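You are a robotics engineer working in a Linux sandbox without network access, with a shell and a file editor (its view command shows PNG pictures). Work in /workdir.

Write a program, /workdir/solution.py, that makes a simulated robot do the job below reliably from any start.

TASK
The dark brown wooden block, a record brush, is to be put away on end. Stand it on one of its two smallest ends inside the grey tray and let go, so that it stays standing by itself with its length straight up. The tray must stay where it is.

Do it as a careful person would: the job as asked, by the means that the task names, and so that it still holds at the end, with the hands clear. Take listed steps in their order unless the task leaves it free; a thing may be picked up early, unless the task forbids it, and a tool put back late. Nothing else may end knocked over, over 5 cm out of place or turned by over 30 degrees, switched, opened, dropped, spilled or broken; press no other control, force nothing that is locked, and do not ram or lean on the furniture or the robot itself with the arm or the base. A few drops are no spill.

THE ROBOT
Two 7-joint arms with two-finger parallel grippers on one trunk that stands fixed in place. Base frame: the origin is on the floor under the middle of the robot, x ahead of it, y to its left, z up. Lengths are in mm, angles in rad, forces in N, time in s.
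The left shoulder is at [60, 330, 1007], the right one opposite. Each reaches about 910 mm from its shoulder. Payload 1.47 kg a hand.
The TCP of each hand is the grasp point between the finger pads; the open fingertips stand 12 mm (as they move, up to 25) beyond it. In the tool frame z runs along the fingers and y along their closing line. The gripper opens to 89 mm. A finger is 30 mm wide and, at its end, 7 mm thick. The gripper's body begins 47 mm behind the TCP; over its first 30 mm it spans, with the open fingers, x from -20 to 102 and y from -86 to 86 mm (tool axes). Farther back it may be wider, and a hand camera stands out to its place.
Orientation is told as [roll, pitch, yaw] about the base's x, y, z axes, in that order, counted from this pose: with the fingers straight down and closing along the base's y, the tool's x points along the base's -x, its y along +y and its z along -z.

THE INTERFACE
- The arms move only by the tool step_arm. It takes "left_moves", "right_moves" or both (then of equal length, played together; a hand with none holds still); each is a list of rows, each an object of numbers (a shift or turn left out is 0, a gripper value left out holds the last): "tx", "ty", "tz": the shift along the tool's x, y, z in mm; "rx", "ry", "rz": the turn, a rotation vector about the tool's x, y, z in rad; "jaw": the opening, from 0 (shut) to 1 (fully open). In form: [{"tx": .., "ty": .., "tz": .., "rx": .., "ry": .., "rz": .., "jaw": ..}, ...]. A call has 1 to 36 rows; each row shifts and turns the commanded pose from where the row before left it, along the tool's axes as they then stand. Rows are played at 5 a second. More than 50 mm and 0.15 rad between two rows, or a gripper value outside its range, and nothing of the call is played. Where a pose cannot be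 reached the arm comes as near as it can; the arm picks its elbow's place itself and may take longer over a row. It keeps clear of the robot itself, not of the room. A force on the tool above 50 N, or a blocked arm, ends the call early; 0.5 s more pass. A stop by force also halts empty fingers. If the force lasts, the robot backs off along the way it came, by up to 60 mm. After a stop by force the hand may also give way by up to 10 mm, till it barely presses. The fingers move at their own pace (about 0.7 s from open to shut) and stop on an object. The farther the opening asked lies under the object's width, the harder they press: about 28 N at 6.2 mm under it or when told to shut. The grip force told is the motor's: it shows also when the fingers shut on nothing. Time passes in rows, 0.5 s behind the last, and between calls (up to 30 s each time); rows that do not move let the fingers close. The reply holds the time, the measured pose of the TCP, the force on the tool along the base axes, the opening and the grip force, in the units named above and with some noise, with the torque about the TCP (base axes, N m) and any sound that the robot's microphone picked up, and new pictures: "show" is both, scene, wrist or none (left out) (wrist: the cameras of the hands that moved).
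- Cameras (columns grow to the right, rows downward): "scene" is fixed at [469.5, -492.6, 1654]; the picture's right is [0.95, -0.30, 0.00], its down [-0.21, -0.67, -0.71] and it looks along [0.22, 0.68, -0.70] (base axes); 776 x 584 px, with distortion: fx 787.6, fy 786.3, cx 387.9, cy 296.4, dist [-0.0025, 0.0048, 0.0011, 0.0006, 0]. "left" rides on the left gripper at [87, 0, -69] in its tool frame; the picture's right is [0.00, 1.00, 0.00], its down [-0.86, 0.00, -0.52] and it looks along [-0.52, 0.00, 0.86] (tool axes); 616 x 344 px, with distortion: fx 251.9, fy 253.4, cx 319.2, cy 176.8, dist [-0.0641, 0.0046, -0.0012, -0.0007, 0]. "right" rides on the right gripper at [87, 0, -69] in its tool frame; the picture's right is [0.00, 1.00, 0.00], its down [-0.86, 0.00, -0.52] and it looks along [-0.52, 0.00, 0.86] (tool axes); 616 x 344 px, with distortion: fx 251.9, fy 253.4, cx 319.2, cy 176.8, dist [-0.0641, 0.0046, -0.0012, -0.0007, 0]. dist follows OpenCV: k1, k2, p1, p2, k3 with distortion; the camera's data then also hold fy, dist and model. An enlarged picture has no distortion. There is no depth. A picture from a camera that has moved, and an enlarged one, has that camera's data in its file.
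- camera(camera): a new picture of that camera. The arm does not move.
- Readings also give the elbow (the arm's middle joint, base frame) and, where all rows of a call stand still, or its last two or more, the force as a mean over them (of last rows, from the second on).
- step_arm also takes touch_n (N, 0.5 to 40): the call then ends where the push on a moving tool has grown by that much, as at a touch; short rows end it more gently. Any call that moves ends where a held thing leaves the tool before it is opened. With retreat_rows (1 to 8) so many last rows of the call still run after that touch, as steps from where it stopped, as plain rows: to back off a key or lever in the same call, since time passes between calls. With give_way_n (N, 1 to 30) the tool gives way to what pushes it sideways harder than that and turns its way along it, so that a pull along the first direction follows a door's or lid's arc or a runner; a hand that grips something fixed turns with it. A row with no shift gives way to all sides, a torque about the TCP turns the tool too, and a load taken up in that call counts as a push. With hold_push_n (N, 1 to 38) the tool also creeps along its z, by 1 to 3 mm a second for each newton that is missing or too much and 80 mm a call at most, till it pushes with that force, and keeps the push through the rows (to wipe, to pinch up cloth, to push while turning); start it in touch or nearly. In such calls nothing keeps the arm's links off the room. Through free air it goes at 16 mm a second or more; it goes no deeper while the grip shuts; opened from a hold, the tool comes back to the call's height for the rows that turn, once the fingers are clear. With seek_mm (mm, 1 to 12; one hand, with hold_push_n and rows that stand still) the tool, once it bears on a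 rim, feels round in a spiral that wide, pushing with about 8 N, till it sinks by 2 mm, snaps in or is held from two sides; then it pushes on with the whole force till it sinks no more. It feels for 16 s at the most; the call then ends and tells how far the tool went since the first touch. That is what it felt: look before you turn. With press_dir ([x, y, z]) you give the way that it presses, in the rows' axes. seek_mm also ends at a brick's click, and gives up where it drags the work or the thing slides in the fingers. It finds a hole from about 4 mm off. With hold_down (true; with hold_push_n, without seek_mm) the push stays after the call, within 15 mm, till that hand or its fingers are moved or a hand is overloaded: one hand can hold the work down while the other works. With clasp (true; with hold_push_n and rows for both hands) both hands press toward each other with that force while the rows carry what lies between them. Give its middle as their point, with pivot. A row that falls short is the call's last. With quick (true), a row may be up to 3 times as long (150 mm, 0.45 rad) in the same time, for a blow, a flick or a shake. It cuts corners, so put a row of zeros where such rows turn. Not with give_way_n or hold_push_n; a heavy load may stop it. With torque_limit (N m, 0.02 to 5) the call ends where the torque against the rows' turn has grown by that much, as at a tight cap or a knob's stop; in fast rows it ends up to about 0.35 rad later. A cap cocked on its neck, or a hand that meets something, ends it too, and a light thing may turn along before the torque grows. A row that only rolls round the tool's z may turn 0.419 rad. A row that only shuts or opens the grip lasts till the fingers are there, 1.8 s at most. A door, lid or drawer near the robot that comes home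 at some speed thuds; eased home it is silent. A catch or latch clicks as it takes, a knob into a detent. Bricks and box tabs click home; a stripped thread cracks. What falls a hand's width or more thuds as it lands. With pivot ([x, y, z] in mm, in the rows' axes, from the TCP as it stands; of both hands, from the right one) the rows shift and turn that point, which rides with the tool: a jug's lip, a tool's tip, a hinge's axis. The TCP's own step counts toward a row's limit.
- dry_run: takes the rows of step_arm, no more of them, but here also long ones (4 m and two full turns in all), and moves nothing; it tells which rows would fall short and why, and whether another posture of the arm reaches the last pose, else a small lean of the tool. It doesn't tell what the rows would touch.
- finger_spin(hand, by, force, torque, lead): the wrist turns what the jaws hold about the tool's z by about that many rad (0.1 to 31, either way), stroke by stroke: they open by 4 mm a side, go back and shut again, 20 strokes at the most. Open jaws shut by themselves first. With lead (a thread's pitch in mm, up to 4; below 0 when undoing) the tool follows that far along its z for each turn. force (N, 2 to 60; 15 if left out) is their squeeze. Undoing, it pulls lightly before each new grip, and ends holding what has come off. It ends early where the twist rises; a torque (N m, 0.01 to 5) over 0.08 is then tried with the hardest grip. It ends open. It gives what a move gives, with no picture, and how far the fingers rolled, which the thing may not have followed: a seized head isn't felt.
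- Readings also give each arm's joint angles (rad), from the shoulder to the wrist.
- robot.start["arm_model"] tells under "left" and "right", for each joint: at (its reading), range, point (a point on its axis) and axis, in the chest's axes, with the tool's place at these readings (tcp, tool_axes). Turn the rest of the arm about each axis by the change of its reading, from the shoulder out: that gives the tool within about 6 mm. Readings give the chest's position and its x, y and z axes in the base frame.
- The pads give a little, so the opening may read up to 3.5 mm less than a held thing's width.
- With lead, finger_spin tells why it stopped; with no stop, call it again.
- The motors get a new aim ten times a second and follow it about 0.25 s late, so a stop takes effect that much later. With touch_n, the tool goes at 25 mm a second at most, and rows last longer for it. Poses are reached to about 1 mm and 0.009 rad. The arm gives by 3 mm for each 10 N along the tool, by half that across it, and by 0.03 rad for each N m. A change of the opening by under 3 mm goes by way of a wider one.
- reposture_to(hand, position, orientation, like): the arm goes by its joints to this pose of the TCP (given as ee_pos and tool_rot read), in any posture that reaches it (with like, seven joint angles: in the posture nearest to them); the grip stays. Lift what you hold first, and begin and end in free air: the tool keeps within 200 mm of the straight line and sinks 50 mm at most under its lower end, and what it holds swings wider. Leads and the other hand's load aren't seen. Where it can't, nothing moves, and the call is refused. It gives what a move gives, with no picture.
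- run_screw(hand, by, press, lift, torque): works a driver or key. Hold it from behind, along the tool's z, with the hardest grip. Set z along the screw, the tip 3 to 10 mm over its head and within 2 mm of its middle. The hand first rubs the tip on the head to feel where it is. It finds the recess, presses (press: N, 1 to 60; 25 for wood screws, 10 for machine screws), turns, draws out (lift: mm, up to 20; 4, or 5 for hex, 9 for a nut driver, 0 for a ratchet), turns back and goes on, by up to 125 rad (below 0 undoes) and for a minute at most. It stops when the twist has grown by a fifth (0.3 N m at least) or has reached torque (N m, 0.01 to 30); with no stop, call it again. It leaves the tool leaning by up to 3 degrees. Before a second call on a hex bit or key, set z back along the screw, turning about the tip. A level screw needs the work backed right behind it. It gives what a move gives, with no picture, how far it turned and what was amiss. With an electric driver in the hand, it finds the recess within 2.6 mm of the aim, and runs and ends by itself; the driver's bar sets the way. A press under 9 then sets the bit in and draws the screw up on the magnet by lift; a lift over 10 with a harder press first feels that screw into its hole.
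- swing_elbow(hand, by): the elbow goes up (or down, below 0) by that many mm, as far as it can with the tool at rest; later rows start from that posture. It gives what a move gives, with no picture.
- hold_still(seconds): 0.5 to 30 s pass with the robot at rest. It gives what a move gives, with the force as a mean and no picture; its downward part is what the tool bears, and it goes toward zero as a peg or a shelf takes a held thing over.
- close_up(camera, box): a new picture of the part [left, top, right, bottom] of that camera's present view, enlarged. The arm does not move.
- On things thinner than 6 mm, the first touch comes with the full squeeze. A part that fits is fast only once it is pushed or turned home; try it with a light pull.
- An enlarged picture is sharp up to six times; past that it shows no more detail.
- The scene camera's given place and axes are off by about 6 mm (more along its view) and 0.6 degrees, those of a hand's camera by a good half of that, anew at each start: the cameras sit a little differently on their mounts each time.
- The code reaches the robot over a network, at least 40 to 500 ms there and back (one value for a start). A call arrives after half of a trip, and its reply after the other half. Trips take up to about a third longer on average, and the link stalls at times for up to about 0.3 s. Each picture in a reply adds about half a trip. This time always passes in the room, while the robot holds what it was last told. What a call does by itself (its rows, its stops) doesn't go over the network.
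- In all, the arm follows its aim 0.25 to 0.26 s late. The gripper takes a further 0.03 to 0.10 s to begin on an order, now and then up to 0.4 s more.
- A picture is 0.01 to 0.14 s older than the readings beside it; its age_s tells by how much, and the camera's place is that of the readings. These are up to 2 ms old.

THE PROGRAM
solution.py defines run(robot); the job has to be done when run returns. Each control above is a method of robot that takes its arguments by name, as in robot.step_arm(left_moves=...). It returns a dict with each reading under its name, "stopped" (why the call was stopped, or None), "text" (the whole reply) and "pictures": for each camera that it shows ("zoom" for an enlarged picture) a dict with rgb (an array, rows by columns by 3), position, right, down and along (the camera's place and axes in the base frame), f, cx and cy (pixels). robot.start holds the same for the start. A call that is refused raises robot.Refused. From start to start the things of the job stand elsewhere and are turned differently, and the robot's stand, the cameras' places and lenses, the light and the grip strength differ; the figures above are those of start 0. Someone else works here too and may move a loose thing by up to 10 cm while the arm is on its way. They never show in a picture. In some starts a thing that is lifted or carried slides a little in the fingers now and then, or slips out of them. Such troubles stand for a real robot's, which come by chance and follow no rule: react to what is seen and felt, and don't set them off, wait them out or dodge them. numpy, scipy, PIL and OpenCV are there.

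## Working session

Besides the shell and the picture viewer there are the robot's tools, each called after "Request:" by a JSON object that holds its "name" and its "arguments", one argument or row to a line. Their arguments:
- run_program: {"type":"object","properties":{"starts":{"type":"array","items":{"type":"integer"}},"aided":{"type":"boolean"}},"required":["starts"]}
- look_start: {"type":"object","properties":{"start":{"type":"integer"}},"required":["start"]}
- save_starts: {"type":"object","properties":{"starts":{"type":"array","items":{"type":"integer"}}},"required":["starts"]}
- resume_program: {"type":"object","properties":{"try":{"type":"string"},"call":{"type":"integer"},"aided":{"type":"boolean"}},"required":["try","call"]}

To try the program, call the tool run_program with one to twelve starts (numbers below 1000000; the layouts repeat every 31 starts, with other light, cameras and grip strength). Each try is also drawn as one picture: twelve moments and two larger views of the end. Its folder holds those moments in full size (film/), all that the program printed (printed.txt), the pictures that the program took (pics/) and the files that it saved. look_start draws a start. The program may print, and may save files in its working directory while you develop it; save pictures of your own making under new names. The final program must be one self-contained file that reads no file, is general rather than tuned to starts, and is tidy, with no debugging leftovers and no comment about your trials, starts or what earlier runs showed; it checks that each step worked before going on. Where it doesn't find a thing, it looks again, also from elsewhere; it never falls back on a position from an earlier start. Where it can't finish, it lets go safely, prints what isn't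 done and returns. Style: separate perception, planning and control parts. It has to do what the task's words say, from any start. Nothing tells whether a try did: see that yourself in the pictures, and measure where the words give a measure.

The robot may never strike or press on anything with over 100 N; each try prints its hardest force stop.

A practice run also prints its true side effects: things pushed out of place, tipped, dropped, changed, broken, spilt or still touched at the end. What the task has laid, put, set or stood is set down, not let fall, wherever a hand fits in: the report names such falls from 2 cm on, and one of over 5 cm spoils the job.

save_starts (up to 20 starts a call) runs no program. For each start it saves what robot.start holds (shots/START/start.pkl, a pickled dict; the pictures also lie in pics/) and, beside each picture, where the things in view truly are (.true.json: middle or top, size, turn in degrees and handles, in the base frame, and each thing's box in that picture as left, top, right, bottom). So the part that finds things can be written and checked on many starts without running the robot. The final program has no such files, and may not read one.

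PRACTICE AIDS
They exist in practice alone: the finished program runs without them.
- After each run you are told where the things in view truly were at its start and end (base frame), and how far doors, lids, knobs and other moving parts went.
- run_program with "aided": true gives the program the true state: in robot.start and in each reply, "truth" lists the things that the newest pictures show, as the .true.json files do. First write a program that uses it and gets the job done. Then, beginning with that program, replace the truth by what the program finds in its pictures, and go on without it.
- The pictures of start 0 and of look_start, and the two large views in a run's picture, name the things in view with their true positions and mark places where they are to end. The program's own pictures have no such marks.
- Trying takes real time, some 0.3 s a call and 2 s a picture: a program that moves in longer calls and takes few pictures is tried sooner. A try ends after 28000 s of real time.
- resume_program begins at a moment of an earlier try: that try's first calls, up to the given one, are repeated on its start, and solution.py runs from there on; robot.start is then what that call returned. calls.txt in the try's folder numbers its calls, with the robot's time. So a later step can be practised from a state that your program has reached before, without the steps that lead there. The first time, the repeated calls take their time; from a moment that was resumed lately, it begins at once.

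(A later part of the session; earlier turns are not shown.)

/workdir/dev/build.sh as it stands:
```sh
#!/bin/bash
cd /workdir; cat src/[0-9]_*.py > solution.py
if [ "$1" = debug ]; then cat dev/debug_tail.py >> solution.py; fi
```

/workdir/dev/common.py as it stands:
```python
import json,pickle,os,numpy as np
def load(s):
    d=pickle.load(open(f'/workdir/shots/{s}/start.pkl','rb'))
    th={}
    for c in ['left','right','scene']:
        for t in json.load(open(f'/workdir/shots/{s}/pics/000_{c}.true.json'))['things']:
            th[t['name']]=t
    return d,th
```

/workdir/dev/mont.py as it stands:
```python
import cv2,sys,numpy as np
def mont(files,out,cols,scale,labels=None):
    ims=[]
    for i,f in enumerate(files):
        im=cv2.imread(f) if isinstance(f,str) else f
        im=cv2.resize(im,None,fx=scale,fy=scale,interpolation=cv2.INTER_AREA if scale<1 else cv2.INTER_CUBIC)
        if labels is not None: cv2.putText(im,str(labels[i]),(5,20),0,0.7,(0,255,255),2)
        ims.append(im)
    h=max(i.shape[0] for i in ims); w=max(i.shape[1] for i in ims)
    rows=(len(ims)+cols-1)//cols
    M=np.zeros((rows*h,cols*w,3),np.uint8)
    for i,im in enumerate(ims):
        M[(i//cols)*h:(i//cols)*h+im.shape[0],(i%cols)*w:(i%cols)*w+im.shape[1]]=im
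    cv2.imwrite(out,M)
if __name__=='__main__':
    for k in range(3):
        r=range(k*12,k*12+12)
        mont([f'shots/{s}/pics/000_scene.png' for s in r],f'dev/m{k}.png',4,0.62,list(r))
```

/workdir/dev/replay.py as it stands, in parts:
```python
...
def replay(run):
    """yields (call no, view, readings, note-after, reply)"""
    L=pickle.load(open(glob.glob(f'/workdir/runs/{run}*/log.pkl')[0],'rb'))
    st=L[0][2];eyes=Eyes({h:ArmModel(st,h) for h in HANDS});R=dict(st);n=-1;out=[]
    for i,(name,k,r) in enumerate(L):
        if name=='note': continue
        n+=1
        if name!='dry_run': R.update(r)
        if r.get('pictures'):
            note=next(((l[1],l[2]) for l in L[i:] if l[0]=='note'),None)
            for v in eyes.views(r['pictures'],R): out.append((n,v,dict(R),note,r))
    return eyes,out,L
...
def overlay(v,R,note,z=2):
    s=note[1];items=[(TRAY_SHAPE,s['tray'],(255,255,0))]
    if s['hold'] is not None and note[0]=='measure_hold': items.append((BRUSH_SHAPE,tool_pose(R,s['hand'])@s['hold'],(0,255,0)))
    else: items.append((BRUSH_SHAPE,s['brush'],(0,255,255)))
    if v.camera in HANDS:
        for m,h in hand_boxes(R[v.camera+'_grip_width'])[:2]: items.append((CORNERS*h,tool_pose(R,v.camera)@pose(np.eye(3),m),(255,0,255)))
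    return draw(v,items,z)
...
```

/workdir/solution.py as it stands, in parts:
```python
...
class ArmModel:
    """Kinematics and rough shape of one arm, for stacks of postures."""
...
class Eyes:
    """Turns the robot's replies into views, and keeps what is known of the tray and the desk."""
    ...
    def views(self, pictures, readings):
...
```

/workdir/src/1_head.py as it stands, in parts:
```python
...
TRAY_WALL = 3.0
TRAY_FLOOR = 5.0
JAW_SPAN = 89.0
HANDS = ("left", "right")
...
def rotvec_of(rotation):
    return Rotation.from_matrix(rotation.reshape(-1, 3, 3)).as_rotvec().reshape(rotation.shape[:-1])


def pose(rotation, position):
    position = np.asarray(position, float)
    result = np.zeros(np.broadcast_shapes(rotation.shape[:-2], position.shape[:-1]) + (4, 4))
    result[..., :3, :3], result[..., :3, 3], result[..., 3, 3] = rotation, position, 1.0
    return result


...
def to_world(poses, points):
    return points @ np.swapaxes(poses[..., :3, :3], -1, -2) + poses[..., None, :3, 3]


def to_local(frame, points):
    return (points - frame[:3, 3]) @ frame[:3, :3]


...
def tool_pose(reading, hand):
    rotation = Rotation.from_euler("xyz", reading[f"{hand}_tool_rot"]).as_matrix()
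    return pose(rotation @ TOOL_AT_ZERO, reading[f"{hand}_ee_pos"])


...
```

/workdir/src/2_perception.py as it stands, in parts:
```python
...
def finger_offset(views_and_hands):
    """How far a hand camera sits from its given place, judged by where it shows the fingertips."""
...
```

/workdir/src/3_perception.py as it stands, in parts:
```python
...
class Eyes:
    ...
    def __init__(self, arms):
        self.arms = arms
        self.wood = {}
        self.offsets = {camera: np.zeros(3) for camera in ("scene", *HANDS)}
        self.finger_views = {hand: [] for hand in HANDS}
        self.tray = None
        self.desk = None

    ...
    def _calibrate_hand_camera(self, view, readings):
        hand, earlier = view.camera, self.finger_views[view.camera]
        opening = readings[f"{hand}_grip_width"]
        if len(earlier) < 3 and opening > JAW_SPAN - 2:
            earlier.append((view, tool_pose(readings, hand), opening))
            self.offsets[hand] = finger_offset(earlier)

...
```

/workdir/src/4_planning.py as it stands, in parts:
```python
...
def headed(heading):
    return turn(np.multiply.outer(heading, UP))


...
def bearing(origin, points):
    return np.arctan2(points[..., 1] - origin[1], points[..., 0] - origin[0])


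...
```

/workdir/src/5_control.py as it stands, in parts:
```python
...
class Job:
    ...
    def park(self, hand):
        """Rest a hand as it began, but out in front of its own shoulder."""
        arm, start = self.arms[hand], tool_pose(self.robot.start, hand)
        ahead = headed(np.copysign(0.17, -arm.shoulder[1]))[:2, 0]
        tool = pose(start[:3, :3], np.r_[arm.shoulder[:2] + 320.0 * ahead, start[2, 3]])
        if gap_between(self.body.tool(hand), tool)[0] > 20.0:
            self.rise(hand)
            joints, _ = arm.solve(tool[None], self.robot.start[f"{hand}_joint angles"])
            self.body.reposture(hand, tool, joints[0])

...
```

View /workdir/dev/m5.png

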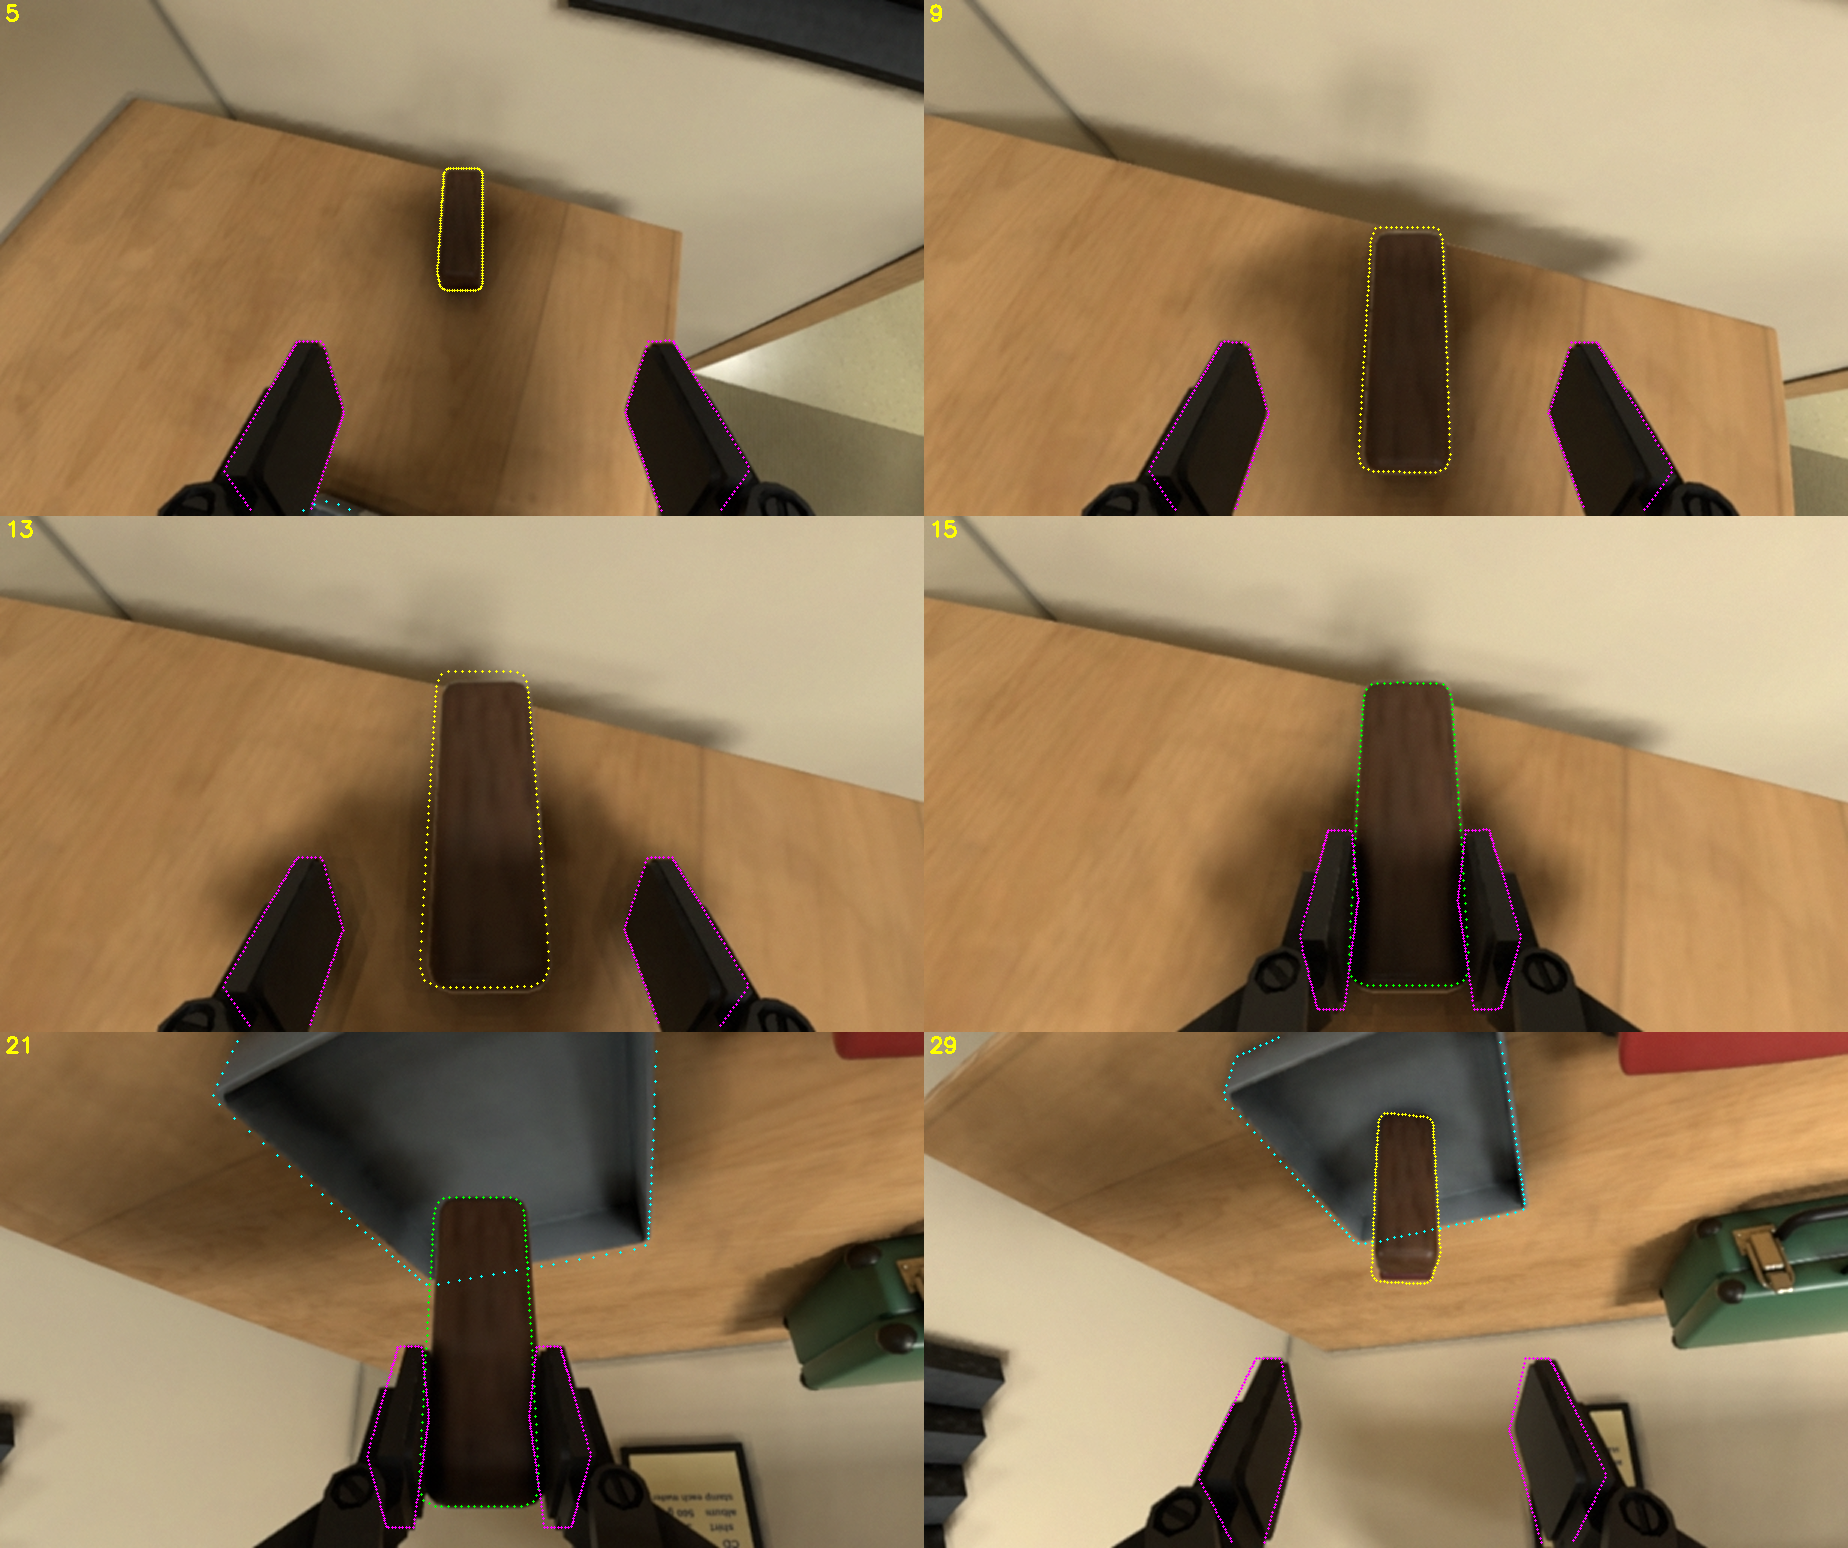

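```bash
cd /workdir/dev && cat > t7.py <<'E'
from replay import *
np.set_printoptions(precision=2)
eyes,out,L=replay(sys.argv[1])
for n,v,R,note,r in out:
    if v.camera in HANDS:
        T=tool_pose(R,v.camera);A=v.axes@T[:3,:3]
        if 'A0' not in dir() : A0=A
        o=finger_offset([(v,T,R[v.camera+'_grip_width'])])
        print(n,v.camera,to_local(T,v.nominal),np.degrees(rotvec_of(A0.T@A)),'offset cam',o,'world',o@v.axes,R[v.camera+'_grip_width'],r['pictures'][v.camera].get('age_s'))
E
python3 t7.py 006
```

```text
0 right [ 85.9  -0.8 -69.7] [ 0. -0. -0.] offset cam [-3.02  0.04 -1.55] world [-0.76 -3.03  1.34] 89.0 0.025
0 left [ 86.4   0.8 -69.2] [ 0.01 -0.02 -0.01] offset cam [-2.38 -1.38  5.02] world [ 1.42 -2.38 -5.01] 88.7 0.04
5 left [ 86.32  -1.18 -69.09] [-0.02  0.06 -0.04] offset cam [-0.32 -1.61  4.93] world [ 3.37 -1.46 -3.68] 88.7 0.025
7 right [ 85.68  -0.78 -69.56] [0.08 0.01 0.01] offset cam [-3.19 -0.06 -1.73] world [-0.92 -3.19  1.46] 89.0 0.04
9 left [ 86.61  -1.08 -69.33] [-0.1  -0.06 -0.04] offset cam [-0.29 -1.26  5.21] world [ 3.2  -1.4  -4.07] 88.7 0.029
13 left [ 86.4   -0.87 -69.17] [-0.05 -0.02 -0.06] offset cam [-0.55 -1.8   5.56] world [ 3.85 -1.59 -4.14] 88.7 0.034
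15 left [ 86.37  -0.95 -69.21] [-0.05 -0.03 -0.06] offset cam [0. 0. 0.] world [0. 0. 0.] 33.9 0.019
18 left [ 86.14   0.46 -68.6 ] [-0.03  0.07 -0.08] offset cam [-2.03 -1.97  2.66] world [ 3.27 -1.21 -1.72] 33.9 0.027
21 left [ 86.09   0.51 -68.48] [ 0.02 -0.03 -0.01] offset cam [-2.23 -1.77  2.48] world [ 2.3  -1.43 -2.63] 33.9 0.039
26 left [ 86.09   0.45 -68.6 ] [ 0.04 -0.05  0.03] offset cam [-2.28 -1.82  2.55] world [ 2.38 -1.42 -2.71] 33.9 0.022
29 left [ 85.96   0.47 -68.78] [ 0.03 -0.06  0.03] offset cam [-2.12 -1.6   4.2 ] world [ 3.78 -0.63 -3.16] 69.7 0.02
31 right [ 85.68  -0.68 -69.56] [0.07 0.01 0.01] offset cam [-3.27 -0.16 -1.67] world [-0.97 -3.28  1.36] 89.0 0.049
```

```bash
cd /workdir/dev && cat > t8.py <<'E'
from replay import *
from common import load
import solution
np.set_printoptions(precision=2)
D=[load(s)[0] for s in range(40)]
VS=[]
for d in D:
    eyes=Eyes({h:ArmModel(d,h) for h in HANDS})
    VS+=[(v,tool_pose(d,v.camera),d[v.camera+'_grip_width'],v.rgb.copy()) for v in eyes.views(d['pictures'],d) if v.camera in HANDS]
for g in (1,1.6,2.2):
    O=[]
    for v,T,w,rgb in VS:
        v.rgb=(rgb/255)**g*255;O.append(finger_offset([(v,T,w)]))
    O=np.array(O);print(g,O.mean(0),O.std(0),np.median(O,0))
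print(np.mean([to_local(T,v.nominal) for v,T,w,r in VS],0),np.std([to_local(T,v.nominal) for v,T,w,r in VS],0))
E
python3 t8.py
```

```text
1 [-0.11 -0.23  2.31] [2.21 2.09 3.77] [ 0.19 -0.57  2.15]
1.6 [-0.1  -0.19  2.19] [2.21 2.09 3.78] [ 0.23 -0.52  1.98]
2.2 [-0.09 -0.16  2.08] [2.21 2.09 3.79] [ 0.31 -0.49  1.86]
[ 86.52  -0.   -69.28] [0.94 0.97 0.38]
```

```bash
cd /workdir && python3 - <<'E'
p='src/1_head.py';s=open(p).read()
s=s.replace("TRAY_FLOOR = 5.0","TRAY_FLOOR = 4.0");open(p,'w').write(s)
p='src/3_perception.py';s=open(p).read()
s=s.replace('''        self.finger_views = {hand: [] for hand in HANDS}
''','''        self.mounts = {}
        self.finger_views = {hand: [] for hand in HANDS}
''')
s=s.replace('''        opening = readings[f"{hand}_grip_width"]
        if len(earlier) < 3 and opening > JAW_SPAN - 2:
            earlier.append((view, tool_pose(readings, hand), opening))
''','''        tool, opening = tool_pose(readings, hand), readings[f"{hand}_grip_width"]
        mount = self.mounts.setdefault(hand, to_local(tool, view.nominal))
        view.nominal = to_world(tool, mount[None])[0]
        if len(earlier) < 3 and opening > JAW_SPAN - 2:
            earlier.append((view, tool, opening))
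''')
open(p,'w').write(s)
p='src/5_control.py';s=open(p).read()
s=s.replace('''        """Rest a hand as it began, but out in front of its own shoulder."""
        arm, start = self.arms[hand], tool_pose(self.robot.start, hand)
        ahead = headed(np.copysign(0.17, -arm.shoulder[1]))[:2, 0]
        tool = pose(start[:3, :3], np.r_[arm.shoulder[:2] + 320.0 * ahead, start[2, 3]])
''','''        """Rest a hand in front of its own shoulder, its camera turned towards the tray."""
        arm, start = self.arms[hand], tool_pose(self.robot.start, hand)
        ahead = headed(np.copysign(0.17, -arm.shoulder[1]))[:2, 0]
        place = np.r_[arm.shoulder[:2] + 320.0 * ahead, self.planner.desk_height + 280.0]
        tool = pose(headed(bearing(place, self.eyes.tray[:3, 3]) / 2) @ start[:3, :3], place)
''')
open(p,'w').write(s)
E
dev/build.sh debug
```

```text
(no output)
```

Request:
{"name": "run_program", "arguments": {
  "starts": [1,6,11,21,30,13],
  "aided": true
}}

```text
start 1: the program ran to its end; ended at 153 s after 60 calls; force stops 0; side effects: none; picture: runs/007_start1/film.png
truly, at the start (base frame, mm): record brush middle [829.0, 42.0, 866.0], turned 53.0 degrees; recycling tray middle [757.0, 120.0, 865.0], turned 45.0 degrees; stapler arm middle [595.0, 225.0, 891.0], turned to -0.0 degrees (shut 0.0, open 9.0); tape dispenser middle [446.0, 375.0, 886.0], turned -45.0 degrees; stapler middle [594.0, 226.0, 866.0], turned -45.0 degrees; ink pad middle [332.0, 474.0, 856.0], turned -45.0 degrees
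truly, at the end (base frame, mm): record brush middle [755.0, 120.0, 906.0], turned -56.0 degrees; recycling tray middle [758.0, 120.0, 865.0], turned 45.0 degrees; stapler arm middle [595.0, 225.0, 891.0], turned to -0.0 degrees (shut 0.0, open 9.0); stapler middle [594.0, 226.0, 866.0], turned -45.0 degrees; tape dispenser middle [446.0, 375.0, 886.0], turned -45.0 degrees; ink pad middle [332.0, 474.0, 856.0], turned -45.0 degrees; cash box right latch middle [701.0, 429.0, 907.0], turned to 0.2 degrees (shut 0.0, open 100.0); rubber stamp middle [258.0, 534.0, 882.0], turned -45.0 degrees; cash box left latch middle [599.0, 531.0, 907.0], turned to 0.2 degrees (shut 0.0, open 100.0); postal scale tare button middle [480.0, 629.0, 869.0], slid to -0.0 (shut 0.0, open 2.0)
truly, parts that move: stapler arm turns from 0 (shut) to 9 (open) degrees: -0 at the start, -0 to -0 on the way, -0 at the end; cash box left latch turns from 0 (shut) to 100 (open) degrees: 0.2 at the start, 0.2 to 0.2 on the way, 0.2 at the end; cash box right latch turns from 0 (shut) to 100 (open) degrees: 0.2 at the start, 0.2 to 0.2 on the way, 0.2 at the end; postal scale tare button slides from 0 (shut) to 2 (open) mm: -0 at the start, -0 to -0 on the way, -0 at the end; cash box lid turns from 0 (shut) to 100 (open) degrees: -0.2 at the start, -0.2 to -0.2 on the way, -0.2 at the end
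 el -88.9 | err [ 5.9  0.7 -0.4] yaw -14.1 truetilt 93 tray [ 1.   0.5 -0.8]
#22 choose_carry (0.4s): upright True goal [729.4 113.9 949.5] head 13 slack 70
   #38 step_arm stopped: stopped in row 17 (right hand): the force on the tool changed by as mu [0.0, 1.0, 0.6] [0.3, 0.4, 1.0]
#25 lower (0.0s): dz 0.7 F [0.3, 0.4, 1.0]
#26 measure_hold (0.1s): depth 7.3 h 44.8 slant 48.5 area 257 w 34.1 [757.9 120.5 906. ] yaw 8 el -89.2 | err [ 5.9  1.5 -1. ] yaw -6.3 truetilt 94 tray [ 1.2  0.7 -0.8]
#31 find_brush (5.1s): [791.1 124.9 867.4] yaw 27 el 0.0 | err [ 4.1  0.9 -3.6] yaw -0.7 truetilt 90 tray [-1.3 -0.5 -2.6]
#31 grasp (0.2s): right depth 22.0 h 31.9 slant 45.0 area 725 skew 0 open 60 slack 45 gap 12.0
#36 find_brush (1.5s): [790.1 125.3 867.4] yaw 27 el 0.0 | err [ 3.1  1.3 -3.6] yaw -0.5 truetilt 90 tray [-1.2 -0.6 -2.6]
#36 grasp (0.2s): right depth 22.0 h 31.9 slant 45.0 area 725 skew 0 open 60 slack 46 gap 13.0
#38 find_brush (0.1s): [788.6 124.5 867.4] yaw 28 el 0.0 | err [ 1.6  0.5 -3.6] yaw -0.5 truetilt 90 tray [ 1.4  0.1 -2.6]
#38 grasp (0.2s): right depth 22.0 h 31.9 slant 45.0 area 725 skew 0 open 60 slack 48 gap 14.9
#42 straddle (0.1s): True z 883.3 q [ 0.6  1.  -0.1  1.2 -0.1  0.2  0.2]
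#44 measure_hold (0.1s): depth 21.8 h 30.9 slant 42.8 area 755 w 32.0 [788.1 124.9 867.2] yaw 28 el -2.2 | err [ 1.1  0.9 -3.8] yaw -0.5 truetilt 90 tray [ 1.8  0.2 -2.6]
#45 choose_carry (0.7s): upright True goal [750.7 109.3 933.6] head 53 slack 41
#47 measure_hold (0.1s): depth 20.2 h 31.7 slant 42.1 area 730 w 32.0 [775.4 116.8 947.1] yaw -21 el -50.3 | err [ 2.4  3.8 -3.9] yaw 4.5 truetilt 126 tray [ 1.   0.4 -1.1]
#48 choose_carry (0.4s): upright True goal [747.5 110.8 936.7] head 43 slack 48
#50 measure_hold (0.1s): depth 21.2 h 30.0 slant 41.7 area 789 w 32.0 [757.9 121.  949.5] yaw 32 el -89.5 | err [ 2.9  2.  -1.5] yaw -14.1 truetilt 90 tray [ 0.9  0.8 -1.1]
#51 choose_carry (0.6s): upright True goal [748.7 112.3 935.7] head 43 slack 45
   #82 step_arm stopped: stopped in row 18 (right hand): the force on the tool changed by as mu [0.7, 0.5, -0.1] [0.2, 0.4, 0.0]
#54 lower (0.0s): dz -0.4 F [0.2, 0.4, 0.0]
#55 measure_hold (0.1s): depth 21.7 h 30.8 slant 42.5 area 760 w 32.0 [759.3 122.4 904.9] yaw -106 el -89.6 | err [ 2.3  2.4 -2.1] yaw 26.0 truetilt 90 tray [-0.6 -0.1 -1.1]
#60 find_brush (2.2s): [757.7 119.6 903.5] yaw -110 el -89.6 | err [ 2.7 -0.4 -2.5] yaw -54.4 truetilt 90 tray [-1.2  0.5 -2.6]
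Done: the brush stands on end in the tray.

start 6: the program ran to its end; ended at 73 s after 32 calls; force stops 0; side effects: none; picture: runs/007_start6/film.png
truly, at the start (base frame, mm): record brush middle [898.0, -84.0, 866.0], turned 123.0 degrees; recycling tray middle [686.0, 120.0, 865.0], turned 45.0 degrees; stapler arm middle [524.0, 225.0, 891.0], turned to -0.0 degrees (shut 0.0, open 9.0); tape dispenser middle [375.0, 375.0, 886.0], turned -45.0 degrees; stapler middle [523.0, 226.0, 866.0], turned -45.0 degrees; ink pad middle [262.0, 474.0, 856.0], turned -45.0 degrees; cash box right latch middle [631.0, 429.0, 907.0], turned to 0.2 degrees (shut 0.0, open 100.0)
truly, at the end (base frame, mm): record brush middle [686.0, 116.0, 906.0], turned 65.0 degrees; recycling tray middle [686.0, 120.0, 865.0], turned 45.0 degrees; stapler arm middle [524.0, 225.0, 891.0], turned to -0.0 degrees (shut 0.0, open 9.0); tape dispenser middle [375.0, 375.0, 886.0], turned -45.0 degrees; stapler middle [523.0, 226.0, 866.0], turned -45.0 degrees; ink pad middle [262.0, 474.0, 856.0], turned -45.0 degrees; cash box left latch middle [528.0, 531.0, 907.0], turned to 0.2 degrees (shut 0.0, open 100.0); cash box lid middle [643.0, 543.0, 928.0], turned to -0.2 degrees (shut 0.0, open 100.0); postal scale tare button middle [410.0, 629.0, 869.0], slid to -0.0 (shut 0.0, open 2.0)
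truly, parts that move: stapler arm turns from 0 (shut) to 9 (open) degrees: -0 at the start, -0 to -0 on the way, -0 at the end; cash box right latch turns from 0 (shut) to 100 (open) degrees: 0.2 at the start, 0.2 to 0.2 on the way, 0.2 at the end; cash box left latch turns from 0 (shut) to 100 (open) degrees: 0.2 at the start, 0.2 to 0.2 on the way, 0.2 at the end; cash box lid turns from 0 (shut) to 100 (open) degrees: -0.2 at the start, -0.2 to -0.2 on the way, -0.2 at the end; postal scale tare button slides from 0 (shut) to 2 (open) mm: -0 at the start, -0 to -0 on the way, -0 at the end
#0 survey (8.5s): [898.3 -85.  863.9] yaw 125 el 0.0 | err [ 0.3 -1.  -2.1] yaw 2.4 truetilt 0 tray [-0.4 -1.9 -2.1]
#0 grasp (0.1s): right depth 6.0 h 29.7 slant 32.0 area 627 skew 42 open 89 slack 15 gap 64.2
#7 find_brush (2.1s): [899.2 -83.4 864.2] yaw 123 el 0.0 | err [ 1.2  0.6 -1.8] yaw 0.3 truetilt 0 tray [-1.3 -1.2 -1.8]
#7 grasp (0.1s): right depth 6.0 h 34.4 slant 27.0 area 464 skew 42 open 89 slack 15 gap 54.1
#9 find_brush (0.3s): [899.  -84.6 864.2] yaw 123 el 0.0 | err [ 1.  -0.6 -1.8] yaw 0.2 truetilt 0 tray [-1.3 -1.2 -1.8]
#9 grasp (0.1s): right depth 6.0 h 34.4 slant 27.0 area 464 skew 42 open 89 slack 15 gap 54.4
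#13 straddle (0.2s): True z 882.1 q [ 0.7  1.3 -0.8  0.8 -0.2  0.4  1.2]
#15 measure_hold (0.1s): depth 7.6 h 36.5 slant 25.8 area 409 w 33.9 [923.6 -76.9 860.8] yaw -15 el -1.1 | err [ 3.6 -0.9 -5.2] yaw 0.4 truetilt 0 tray [-1.3 -1.2 -1.8]
#16 choose_carry (0.6s): upright True goal [676.3 100.1 948.7] head 66 slack 43
#19 measure_hold (0.1s): depth 6.0 h 40.1 slant 27.9 area 306 w 33.9 [715.5 100.  948.8] yaw -35 el -77.9 | err [ 2.5  6.  -3.2] yaw -6.6 truetilt 88 tray [ 1.8  1.2 -1.4]
#20 choose_carry (0.4s): upright True goal [677.9  99.2 950.6] head 66 slack 48
#22 measure_hold (0.1s): depth 5.8 h 38.6 slant 26.9 area 345 w 33.9 [688.5 120.1 947.5] yaw 57 el -89.3 | err [ 2.5  5.1 -2.5] yaw -9.8 truetilt 91 tray [ 1.   1.3 -1.4]
#23 choose_carry (0.4s): upright True goal [677.8 100.7 950.8] head 66 slack 44
   #39 step_arm stopped: stopped in row 17 (right hand): the force on the tool changed by as mu [0.5, 0.3, -0.6] [0.1, 0.5, 0.9]
#26 lower (0.0s): dz -1.3 F [0.1, 0.5, 0.9]
#27 measure_hold (0.1s): depth 5.0 h 36.3 slant 25.3 area 395 w 33.9 [687.4 119.9 903.2] yaw 66 el -88.2 | err [ 1.4  3.9 -2.8] yaw -3.3 truetilt 91 tray [ 1.1  1.4 -1.4]
#32 find_brush (5.5s): [686.8 118.  904.2] yaw 68 el -88.2 | err [ 0.8  2.  -1.8] yaw 2.6 truetilt 90 tray [-0.5 -1.7 -2.3]
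Done: the brush stands on end in the tray.

start 11: the program ran to its end; ended at 277 s after 125 calls; force stops 0; side effects: dead tray was pushed out of place; picture: runs/007_start11/film.png
truly, at the start (base frame, mm): record brush middle [879.0, -1.0, 866.0], turned 92.0 degrees; recycling tray middle [686.0, 120.0, 865.0], turned 45.0 degrees; stapler arm middle [524.0, 225.0, 891.0], turned to -0.0 degrees (shut 0.0, open 9.0); tape dispenser middle [375.0, 375.0, 886.0], turned -45.0 degrees; stapler middle [523.0, 226.0, 866.0], turned -45.0 degrees; ink pad middle [262.0, 474.0, 856.0], turned -45.0 degrees; cash box right latch middle [631.0, 429.0, 907.0], turned to 0.2 degrees (shut 0.0, open 100.0)
truly, at the end (base frame, mm): record brush middle [609.0, 161.0, 906.0], turned -85.0 degrees; recycling tray middle [615.0, 164.0, 865.0], turned 57.0 degrees; stapler arm middle [497.0, 241.0, 891.0], turned to -0.0 degrees (shut 0.0, open 9.0); stapler middle [496.0, 242.0, 866.0], turned -52.0 degrees; cash box right latch middle [631.0, 429.0, 907.0], turned to 0.2 degrees (shut 0.0, open 100.0); tape dispenser middle [375.0, 375.0, 886.0], turned -45.0 degrees; cash box left latch middle [528.0, 531.0, 907.0], turned to 0.2 degrees (shut 0.0, open 100.0); cash box lid middle [643.0, 543.0, 928.0], turned to -0.2 degrees (shut 0.0, open 100.0); cash box middle [630.0, 531.0, 879.0], turned -45.0 degrees
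truly, parts that move: stapler arm turns from 0 (shut) to 9 (open) degrees: -0 at the start, -0 to -0 on the way, -0 at the end; cash box right latch turns from 0 (shut) to 100 (open) degrees: 0.2 at the start, 0.2 to 0.2 on the way, 0.2 at the end; cash box left latch turns from 0 (shut) to 100 (open) degrees: 0.2 at the start, 0.2 to 0.2 on the way, 0.2 at the end; cash box lid turns from 0 (shut) to 100 (open) degrees: -0.2 at the start, -0.2 to -0.2 on the way, -0.2 at the end; postal scale tare button slides from 0 (shut) to 2 (open) mm: -0 at the start, -0 to -0 on the way, -0 at the end
rush (3.5s): [782.3  68.  901.6] yaw 109 el -90.0 | err [ 2.3 -0.  -0.4] yaw 0.0 truetilt 90 tray [-1.1  0.2 -0.4]
#88 grasp (0.2s): right depth 22.0 h 31.9 slant 45.0 area 725 skew 0 open 89 slack 64 gap 22.3
#90 find_brush (0.1s): [784.4  71.  901.6] yaw 112 el -90.0 | err [ 4.4  3.  -0.4] yaw 2.7 truetilt 90 tray [-1.1  0.2 -0.4]
#90 grasp (0.2s): left depth 22.0 h 30.9 slant 38.0 area 740 skew 0 open 89 slack 58 gap 34.8
#98 find_brush (5.2s): [782.7  68.9 901.6] yaw 106 el -90.0 | err [ 2.7  0.9 -0.4] yaw -2.7 truetilt 90 tray [-1.3 -4.2 -0.4]
#98 grasp (0.2s): left depth 22.0 h 30.9 slant 38.0 area 740 skew 0 open 89 slack 69 gap 35.6
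#100 find_brush (0.1s): [783.1  69.1 901.6] yaw 105 el -90.0 | err [ 3.1  1.1 -0.4] yaw -3.6 truetilt 90 tray [-1.3 -4.2 -0.4]
#100 grasp (0.2s): left depth 22.0 h 30.9 slant 38.0 area 740 skew 0 open 89 slack 70 gap 35.5
#104 straddle (0.1s): True z 931.5 q [ 0.7  0.7 -0.3  1.3 -0.4  0.6 -2.1]
#106 measure_hold (0.4s): depth 20.4 h 33.3 slant 38.4 area 661 w 32.0 [785.6  69.8 899.9] yaw -108 el -89.6 | err [ 5.6  1.8 -2.1] yaw -22.7 truetilt 90 tray [-1.3 -4.2 -0.4]
#107 choose_carry (0.3s): upright True goal [667.7 112.5 937.2] head 11 slack 187
#109 measure_hold (0.7s): depth -28.5 h 22.8 slant 22.5 area 0 w 32.0 [697.  117.1 905. ] yaw 11 el -74.0 | err [ 11.    3.1 -11. ] yaw 2.9 truetilt 89 tray [ 17.9  25.7 -11.9]
#110 choose_carry (0.4s): upright True goal [626.1 188.  974.6] head 6 slack 191
#112 measure_hold (0.2s): depth -28.9 h 22.9 slant 22.5 area 0 w 32.0 [631.6 188.  936.6] yaw 51 el -89.8 | err [  7.6   2.  -13.4] yaw 23.8 truetilt 89 tray [ 2.2 -0.9 -1.4]
#113 choose_carry (0.5s): upright True goal [610.2 162.7 985.5] head 3 slack 195
#115 measure_hold (0.1s): depth -28.8 h 23.7 slant 22.8 area 0 w 32.0 [618.7 164.1 946.7] yaw -172 el -89.4 | err [  8.7   1.1 -14.3] yaw -16.7 truetilt 89 tray [ 2.4 -1.2 -1.4]
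#116 choose_carry (0.5s): upright True goal [609.7 162.4 985.4] head 3 slack 197
   #178 step_arm stopped: stopped in row 28 (left hand): the force on the tool changed by as muc [-0.3, 0.1, -0.1] [-0.1, -0.3, 0.6]
#119 lower (0.0s): dz -12.1 F [-0.3, 0.1, -0.1]
#120 measure_hold (0.1s): depth -28.7 h 21.7 slant 21.9 area 0 w 32.0 [617.5 163.4 892.8] yaw 3 el -88.6 | err [  8.5   1.4 -13.2] yaw -36.6 truetilt 89 tray [ 3.  -1.1 -1.3]
#125 find_brush (7.3s): [611.5 161.  901.8] yaw 3 el -88.6 | err [ 2.5 -0.  -4.2] yaw 87.6 truetilt 90 tray [ 4.7 -1.2 -4.6]
Done: the brush stands on end in the tray.

start 21: the program ran to its end; ended at 98 s after 47 calls; force stops 0; side effects: none; picture: runs/007_start21/film.png
truly, at the start (base frame, mm): record brush middle [721.0, 5.0, 866.0], turned 39.0 degrees; recycling tray middle [686.0, 120.0, 865.0], turned 45.0 degrees; stapler arm middle [524.0, 225.0, 891.0], turned to -0.0 degrees (shut 0.0, open 9.0); tape dispenser middle [375.0, 375.0, 886.0], turned -45.0 degrees; stapler middle [523.0, 226.0, 866.0], turned -45.0 degrees; ink pad middle [262.0, 474.0, 856.0], turned -45.0 degrees
truly, at the end (base frame, mm): record brush middle [686.0, 118.0, 906.0], turned -175.0 degrees; recycling tray middle [688.0, 120.0, 865.0], turned 46.0 degrees; stapler arm middle [524.0, 225.0, 891.0], turned to -0.0 degrees (shut 0.0, open 9.0); stapler middle [523.0, 226.0, 866.0], turned -45.0 degrees; tape dispenser middle [375.0, 375.0, 886.0], turned -45.0 degrees; cash box right latch middle [631.0, 429.0, 907.0], turned to 0.2 degrees (shut 0.0, open 100.0); ink pad middle [262.0, 474.0, 856.0], turned -45.0 degrees; cash box left latch middle [528.0, 531.0, 907.0], turned to 0.2 degrees (shut 0.0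, open 100.0); cash box lid middle [643.0, 543.0, 928.0], turned to -0.2 degrees (shut 0.0, open 100.0); postal scale tare button middle [410.0, 629.0, 869.0], slid to -0.0 (shut 0.0, open 2.0)
truly, parts that move: stapler arm turns from 0 (shut) to 9 (open) degrees: -0 at the start, -0 to -0 on the way, -0 at the end; cash box right latch turns from 0 (shut) to 100 (open) degrees: 0.2 at the start, 0.2 to 0.2 on the way, 0.2 at the end; cash box left latch turns from 0 (shut) to 100 (open) degrees: 0.2 at the start, 0.2 to 0.2 on the way, 0.2 at the end; cash box lid turns from 0 (shut) to 100 (open) degrees: -0.2 at the start, -0.2 to -0.2 on the way, -0.2 at the end; postal scale tare button slides from 0 (shut) to 2 (open) mm: -0 at the start, -0 to -0 on the way, -0 at the end
ack 193 gap 6.6
#9 find_brush (0.1s): [720.9   6.1 864.6] yaw 40 el 0.0 | err [-0.1  1.1 -1.4] yaw 1.3 truetilt 0 tray [-0.6  1.  -1.4]
#9 grasp (0.8s): right depth 6.0 h 36.9 slant 38.0 area 449 skew 6 open 89 slack 182 gap 9.3
#13 straddle (0.1s): True z 886.3 q [-0.2  0.7  0.9  1.9  0.8 -0.2 -1.4]
#15 measure_hold (0.5s): depth 8.8 h 47.8 slant 42.9 area 158 w 33.9 [718.5   9.7 858.8] yaw 46 el 4.9 | err [ 0.5  1.7 -7.2] yaw 0.4 truetilt 0 tray [-0.7  1.2 -1.1]
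#16 choose_carry (0.3s): upright False goal [708.2 -41.  896.8] head 45 slack 161
   #27 step_arm stopped: stopped in row 15 (right hand): the force on the tool changed by as mu [0.8, -0.9, 0.2] [0.2, 0.5, 1.3]
#18 lower (0.0s): dz -2.6 F [0.2, 0.5, 1.3]
#23 find_brush (2.9s): [735.  -12.7 867. ] yaw 46 el 0.3 | err [-3.  -1.7  1. ] yaw 1.1 truetilt 0 tray [-0.9 -1.5  0.8]
#23 grasp (0.2s): right depth 22.0 h 30.9 slant 38.0 area 740 skew 0 open 60 slack 161 gap 13.4
#25 find_brush (0.1s): [738.  -10.  864.9] yaw 46 el 0.3 | err [-0.   1.  -1.1] yaw 0.9 truetilt 0 tray [-1.2  1.3 -1.3]
#25 grasp (0.2s): right depth 22.0 h 30.9 slant 38.0 area 740 skew 0 open 60 slack 158 gap 14.0
#29 straddle (0.2s): True z 880.0 q [-0.2  0.8  0.8  1.8  0.8 -0.1 -1.4]
#31 measure_hold (0.1s): depth 22.0 h 35.3 slant 38.7 area 592 w 34.0 [738.8 -10.4 861.1] yaw 46 el 0.5 | err [ 0.8  1.6 -4.9] yaw 0.9 truetilt 0 tray [-0.9  1.4 -1.1]
#32 choose_carry (0.6s): upright True goal [668.  119.4 934.9] head 6 slack 80
#34 measure_hold (0.1s): depth 22.5 h 35.7 slant 39.5 area 567 w 34.0 [700.2  87.8 950.9] yaw 86 el -57.0 | err [ 4.2 -1.2 -2.1] yaw 2.2 truetilt 81 tray [ 1.9 -1.2 -1.1]
#35 choose_carry (0.4s): upright True goal [670.3 116.9 934.4] head 5 slack 82
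#37 measure_hold (0.1s): depth 23.0 h 36.8 slant 40.6 area 518 w 34.0 [690.7 119.4 948.3] yaw 179 el -88.8 | err [ 5.7  0.4 -0.7] yaw -26.2 truetilt 91 tray [ 3.3 -0.9 -1.1]
#38 choose_carry (0.5s): upright True goal [670.6 117.1 933.9] head 5 slack 84
   #62 step_arm stopped: stopped in row 13 (right hand): the force on the tool changed by as mu [-0.6, -1.2, 0.0] [0.6, -0.2, 0.8]
#41 lower (0.0s): dz 1.0 F [0.6, -0.2, 0.8]
#42 measure_hold (0.1s): depth 22.5 h 36.4 slant 40.1 area 518 w 34.0 [690.9 119.  905.6] yaw -11 el -89.4 | err [ 5.9  1.  -1.4] yaw -19.8 truetilt 92 tray [ 2.6  0.  -0.1]
#47 find_brush (5.4s): [688.5 115.7 905.9] yaw -18 el -89.4 | err [ 2.5 -2.3 -0.1] yaw -23.2 truetilt 90 tray [ 0.3 -2.  -0.4]
Done: the brush stands on end in the tray.

start 30: the program ran to its end; ended at 76 s after 31 calls; force stops 0; side effects: none; picture: runs/007_start30/film.png
truly, at the start (base frame, mm): record brush middle [884.0, 63.0, 866.0], turned -107.0 degrees; recycling tray middle [721.0, 85.0, 865.0], turned 45.0 degrees; stapler arm middle [560.0, 190.0, 891.0], turned to -0.0 degrees (shut 0.0, open 9.0); tape dispenser middle [410.0, 339.0, 886.0], turned -45.0 degrees; stapler middle [559.0, 191.0, 866.0], turned -45.0 degrees; ink pad middle [297.0, 438.0, 856.0], turned -45.0 degrees
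truly, at the end (base frame, mm): record brush middle [706.0, 78.0, 906.0], turned 22.0 degrees; recycling tray middle [721.0, 85.0, 865.0], turned 45.0 degrees; stapler arm middle [560.0, 190.0, 891.0], turned to -0.0 degrees (shut 0.0, open 9.0); stapler middle [559.0, 191.0, 866.0], turned -45.0 degrees; tape dispenser middle [410.0, 339.0, 886.0], turned -45.0 degrees; ink pad middle [297.0, 438.0, 856.0], turned -45.0 degrees; cash box left latch middle [563.0, 496.0, 907.0], turned to 0.2 degrees (shut 0.0, open 100.0); cash box right latch middle [666.0, 393.0, 907.0], turned to 0.2 degrees (shut 0.0, open 100.0); rubber stamp middle [223.0, 498.0, 882.0], turned -45.0 degrees; postal scale tare button middle [445.0, 593.0, 869.0], slid to -0.0 (shut 0.0, open 2.0); cash box lid middle [678.0, 508.0, 928.0], turned to -0.2 degrees (shut 0.0, open 100.0)
truly, parts that move: stapler arm turns from 0 (shut) to 9 (open) degrees: -0 at the start, -0 to -0 on the way, -0 at the end; cash box left latch turns from 0 (shut) to 100 (open) degrees: 0.2 at the start, 0.2 to 0.2 on the way, 0.2 at the end; cash box right latch turns from 0 (shut) to 100 (open) degrees: 0.2 at the start, 0.2 to 0.2 on the way, 0.2 at the end; postal scale tare button slides from 0 (shut) to 2 (open) mm: -0 at the start, -0 to -0 on the way, -0 at the end; cash box lid turns from 0 (shut) to 100 (open) degrees: -0.2 at the start, -0.2 to -0.2 on the way, -0.2 at the end
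#0 survey (11.4s): [883.2  60.9 864.1] yaw 73 el 0.0 | err [-0.8 -2.1 -1.9] yaw 0.1 truetilt 0 tray [ 0.9 -2.9 -1.9]
#0 grasp (0.1s): right depth -2.0 h 28.4 slant 27.0 area 503 skew 24 open 72 slack 9 gap 9.4
#7 find_brush (2.3s): [884.4  62.7 865.5] yaw 74 el 0.0 | err [ 0.4 -0.3 -0.5] yaw 0.7 truetilt 0 tray [-2.  -2.5 -0.5]
#7 grasp (0.1s): right depth -2.0 h 28.4 slant 27.0 area 503 skew 24 open 72 slack 7 gap 11.5
#9 find_brush (0.1s): [885.4  66.1 865.5] yaw 74 el 0.0 | err [ 1.4  3.1 -0.5] yaw 0.5 truetilt 0 tray [-2.  -2.5 -0.5]
#9 grasp (0.1s): right depth -2.0 h 28.4 slant 27.0 area 503 skew 24 open 72 slack 5 gap 10.2
#13 straddle (0.1s): True z 877.0 q [ 0.1  1.4  0.8  0.7  0.1  0.3 -1.1]
#15 measure_hold (0.1s): depth 3.9 h 32.0 slant 25.5 area 503 w 34.2 [898.5  62.8 860.3] yaw 50 el -1.2 | err [ 3.5  3.8 -5.7] yaw -0.5 truetilt 0 tray [-2.  -2.5 -0.5]
#16 choose_carry (0.6s): upright True goal [704.1  76.5 953.6] head 22 slack 44
#18 measure_hold (0.1s): depth 5.9 h 32.0 slant 26.7 area 533 w 34.2 [777.3  81.  952.9] yaw 83 el -55.9 | err [ 4.3 -0.  -3.1] yaw 0.2 truetilt 82 tray [ 1.2  1.3 -0.5]
#19 choose_carry (0.4s): upright True goal [707.3  80.2 951.6] head 22 slack 45
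#21 measure_hold (0.1s): depth 3.4 h 27.2 slant 22.9 area 622 w 34.2 [721.6  86.2 946.1] yaw 24 el -86.1 | err [ 3.6  1.2 -4.9] yaw -52.4 truetilt 90 tray [ 1.   0.9 -0.5]
#22 choose_carry (0.5s): upright True goal [701.5  75.3 954.1] head 22 slack 37
   #38 step_arm stopped: stopped in row 22 (right hand): the force on the tool changed by as mu [0.5, 0.1, -0.4] [0.2, 0.1, 1.1]
#25 lower (0.0s): dz -4.2 F [0.2, 0.1, 1.1]
#26 measure_hold (0.1s): depth 3.6 h 27.9 slant 23.2 area 602 w 34.2 [712.3  79.9 901.5] yaw -158 el -89.7 | err [ 3.3  0.9 -4.5] yaw -0.8 truetilt 86 tray [ 1.4  0.4 -1.1]
#31 find_brush (2.6s): [706.9  77.2 904.3] yaw -164 el -89.7 | err [ 0.9 -0.8 -1.7] yaw -6.3 truetilt 90 tray [-1.  -3.1 -1.7]
Done: the brush stands on end in the tray.

start 13: the program ran to its end; ended at 71 s after 27 calls; force stops 0; side effects: none; picture: runs/007_start13/film.png
truly, at the start (base frame, mm): record brush middle [684.0, -296.0, 866.0], turned -13.0 degrees; recycling tray middle [670.0, 0.0, 865.0], turned 0.0 degrees; stapler arm middle [630.0, 189.0, 891.0], turned to -0.0 degrees (shut 0.0, open 9.0); stapler middle [630.0, 190.0, 866.0], turned -90.0 degrees; tape dispenser middle [630.0, 400.0, 886.0], turned -90.0 degrees; cash box right latch middle [849.0, 257.0, 907.0], turned to 0.2 degrees (shut 0.0, open 100.0)
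truly, at the end (base frame, mm): record brush middle [666.0, 0.0, 906.0], turned -168.0 degrees; recycling tray middle [670.0, 0.0, 865.0], turned 0.0 degrees; stapler arm middle [630.0, 189.0, 891.0], turned to -0.0 degrees (shut 0.0, open 9.0); stapler middle [630.0, 190.0, 866.0], turned -90.0 degrees; cash box right latch middle [849.0, 257.0, 907.0], turned to 0.2 degrees (shut 0.0, open 100.0)
truly, parts that move: stapler arm turns from 0 (shut) to 9 (open) degrees: -0 at the start, -0 to -0 on the way, -0 at the end; cash box right latch turns from 0 (shut) to 100 (open) degrees: 0.2 at the start, 0.2 to 0.2 on the way, 0.2 at the end; cash box lid turns from 0 (shut) to 100 (open) degrees: -0.2 at the start, -0.2 to -0.2 on the way, -0.2 at the end
#0 survey (7.6s): [ 683.4 -296.7  860. ] yaw 165 el 0.0 | err [-0.6 -0.7 -6. ] yaw -1.9 truetilt 0 tray [ 1.6 -2.6 -6. ]
#0 grasp (0.1s): left depth 14.0 h 29.7 slant 32.0 area 730 skew 12 open 89 slack 34 gap 109.1
#4 find_brush (2.2s): [ 687.2 -299.7  860. ] yaw 167 el 0.0 | err [ 3.2 -3.7 -6. ] yaw -0.4 truetilt 0 tray [ 5.1  2.1 -6. ]
#4 grasp (0.1s): left depth 14.0 h 29.7 slant 32.0 area 730 skew 12 open 89 slack 28 gap 117.6
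#6 find_brush (0.2s): [ 686.  -296.9  860. ] yaw 167 el 0.0 | err [ 2.  -0.9 -6. ] yaw 0.1 truetilt 0 tray [ 5.1  2.1 -6. ]
#6 grasp (0.1s): left depth 14.0 h 29.7 slant 32.0 area 730 skew 12 open 89 slack 30 gap 115.6
#10 straddle (0.1s): True z 873.4 q [ 1.2  1.2 -0.7  1.  -0.1  0.1  0.9]
#12 measure_hold (0.1s): depth 18.8 h 36.2 slant 36.3 area 523 w 34.2 [ 684.9 -304.4  858.5] yaw -25 el 4.6 | err [ 1.9 -1.4 -7.5] yaw 0.2 truetilt 0 tray [ 5.1  2.1 -6. ]
#13 choose_carry (0.6s): upright True goal [655.4  -2.1 933.3] head 12 slack 130
#15 measure_hold (0.5s): depth 10.1 h 32.7 slant 26.2 area 557 w 34.2 [ 683.7 -103.2  937.5] yaw -45 el -53.1 | err [ 6.7  2.8 -4.5] yaw 3.1 truetilt 85 tray [ 1.1  2.3 -1.2]
#16 choose_carry (0.4s): upright True goal [654.8  -1.1 946.6] head 12 slack 101
#18 measure_hold (0.1s): depth 13.6 h 32.1 slant 28.2 area 631 w 34.2 [668.8   1.2 950.5] yaw -171 el -88.1 | err [ 3.8  1.2 -2.5] yaw -4.5 truetilt 88 tray [ 0.   0.7 -1.2]
#19 choose_carry (0.4s): upright True goal [654.2  -2.5 943.2] head 12 slack 107
   #35 step_arm stopped: stopped in row 13 (left hand): the force on the tool changed by as muc [1.3, -0.3, 0.1] [0.2, -0.9, 0.6]
#22 lower (0.0s): dz 0.3 F [1.3, -0.3, 0.1]
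#23 measure_hold (0.1s): depth 12.2 h 31.9 slant 28.1 area 617 w 34.2 [669.5   1.3 903.7] yaw 12 el -89.8 | err [ 3.5  1.3 -2.3] yaw 67.0 truetilt 90 tray [ 1.3  0.6 -1.2]
#27 find_brush (1.8s): [668.7   1.1 902.3] yaw 10 el -89.8 | err [ 2.7  1.1 -3.7] yaw -2.4 truetilt 90 tray [ 2.   0.5 -3.8]
Done: the brush stands on end in the tray.
```

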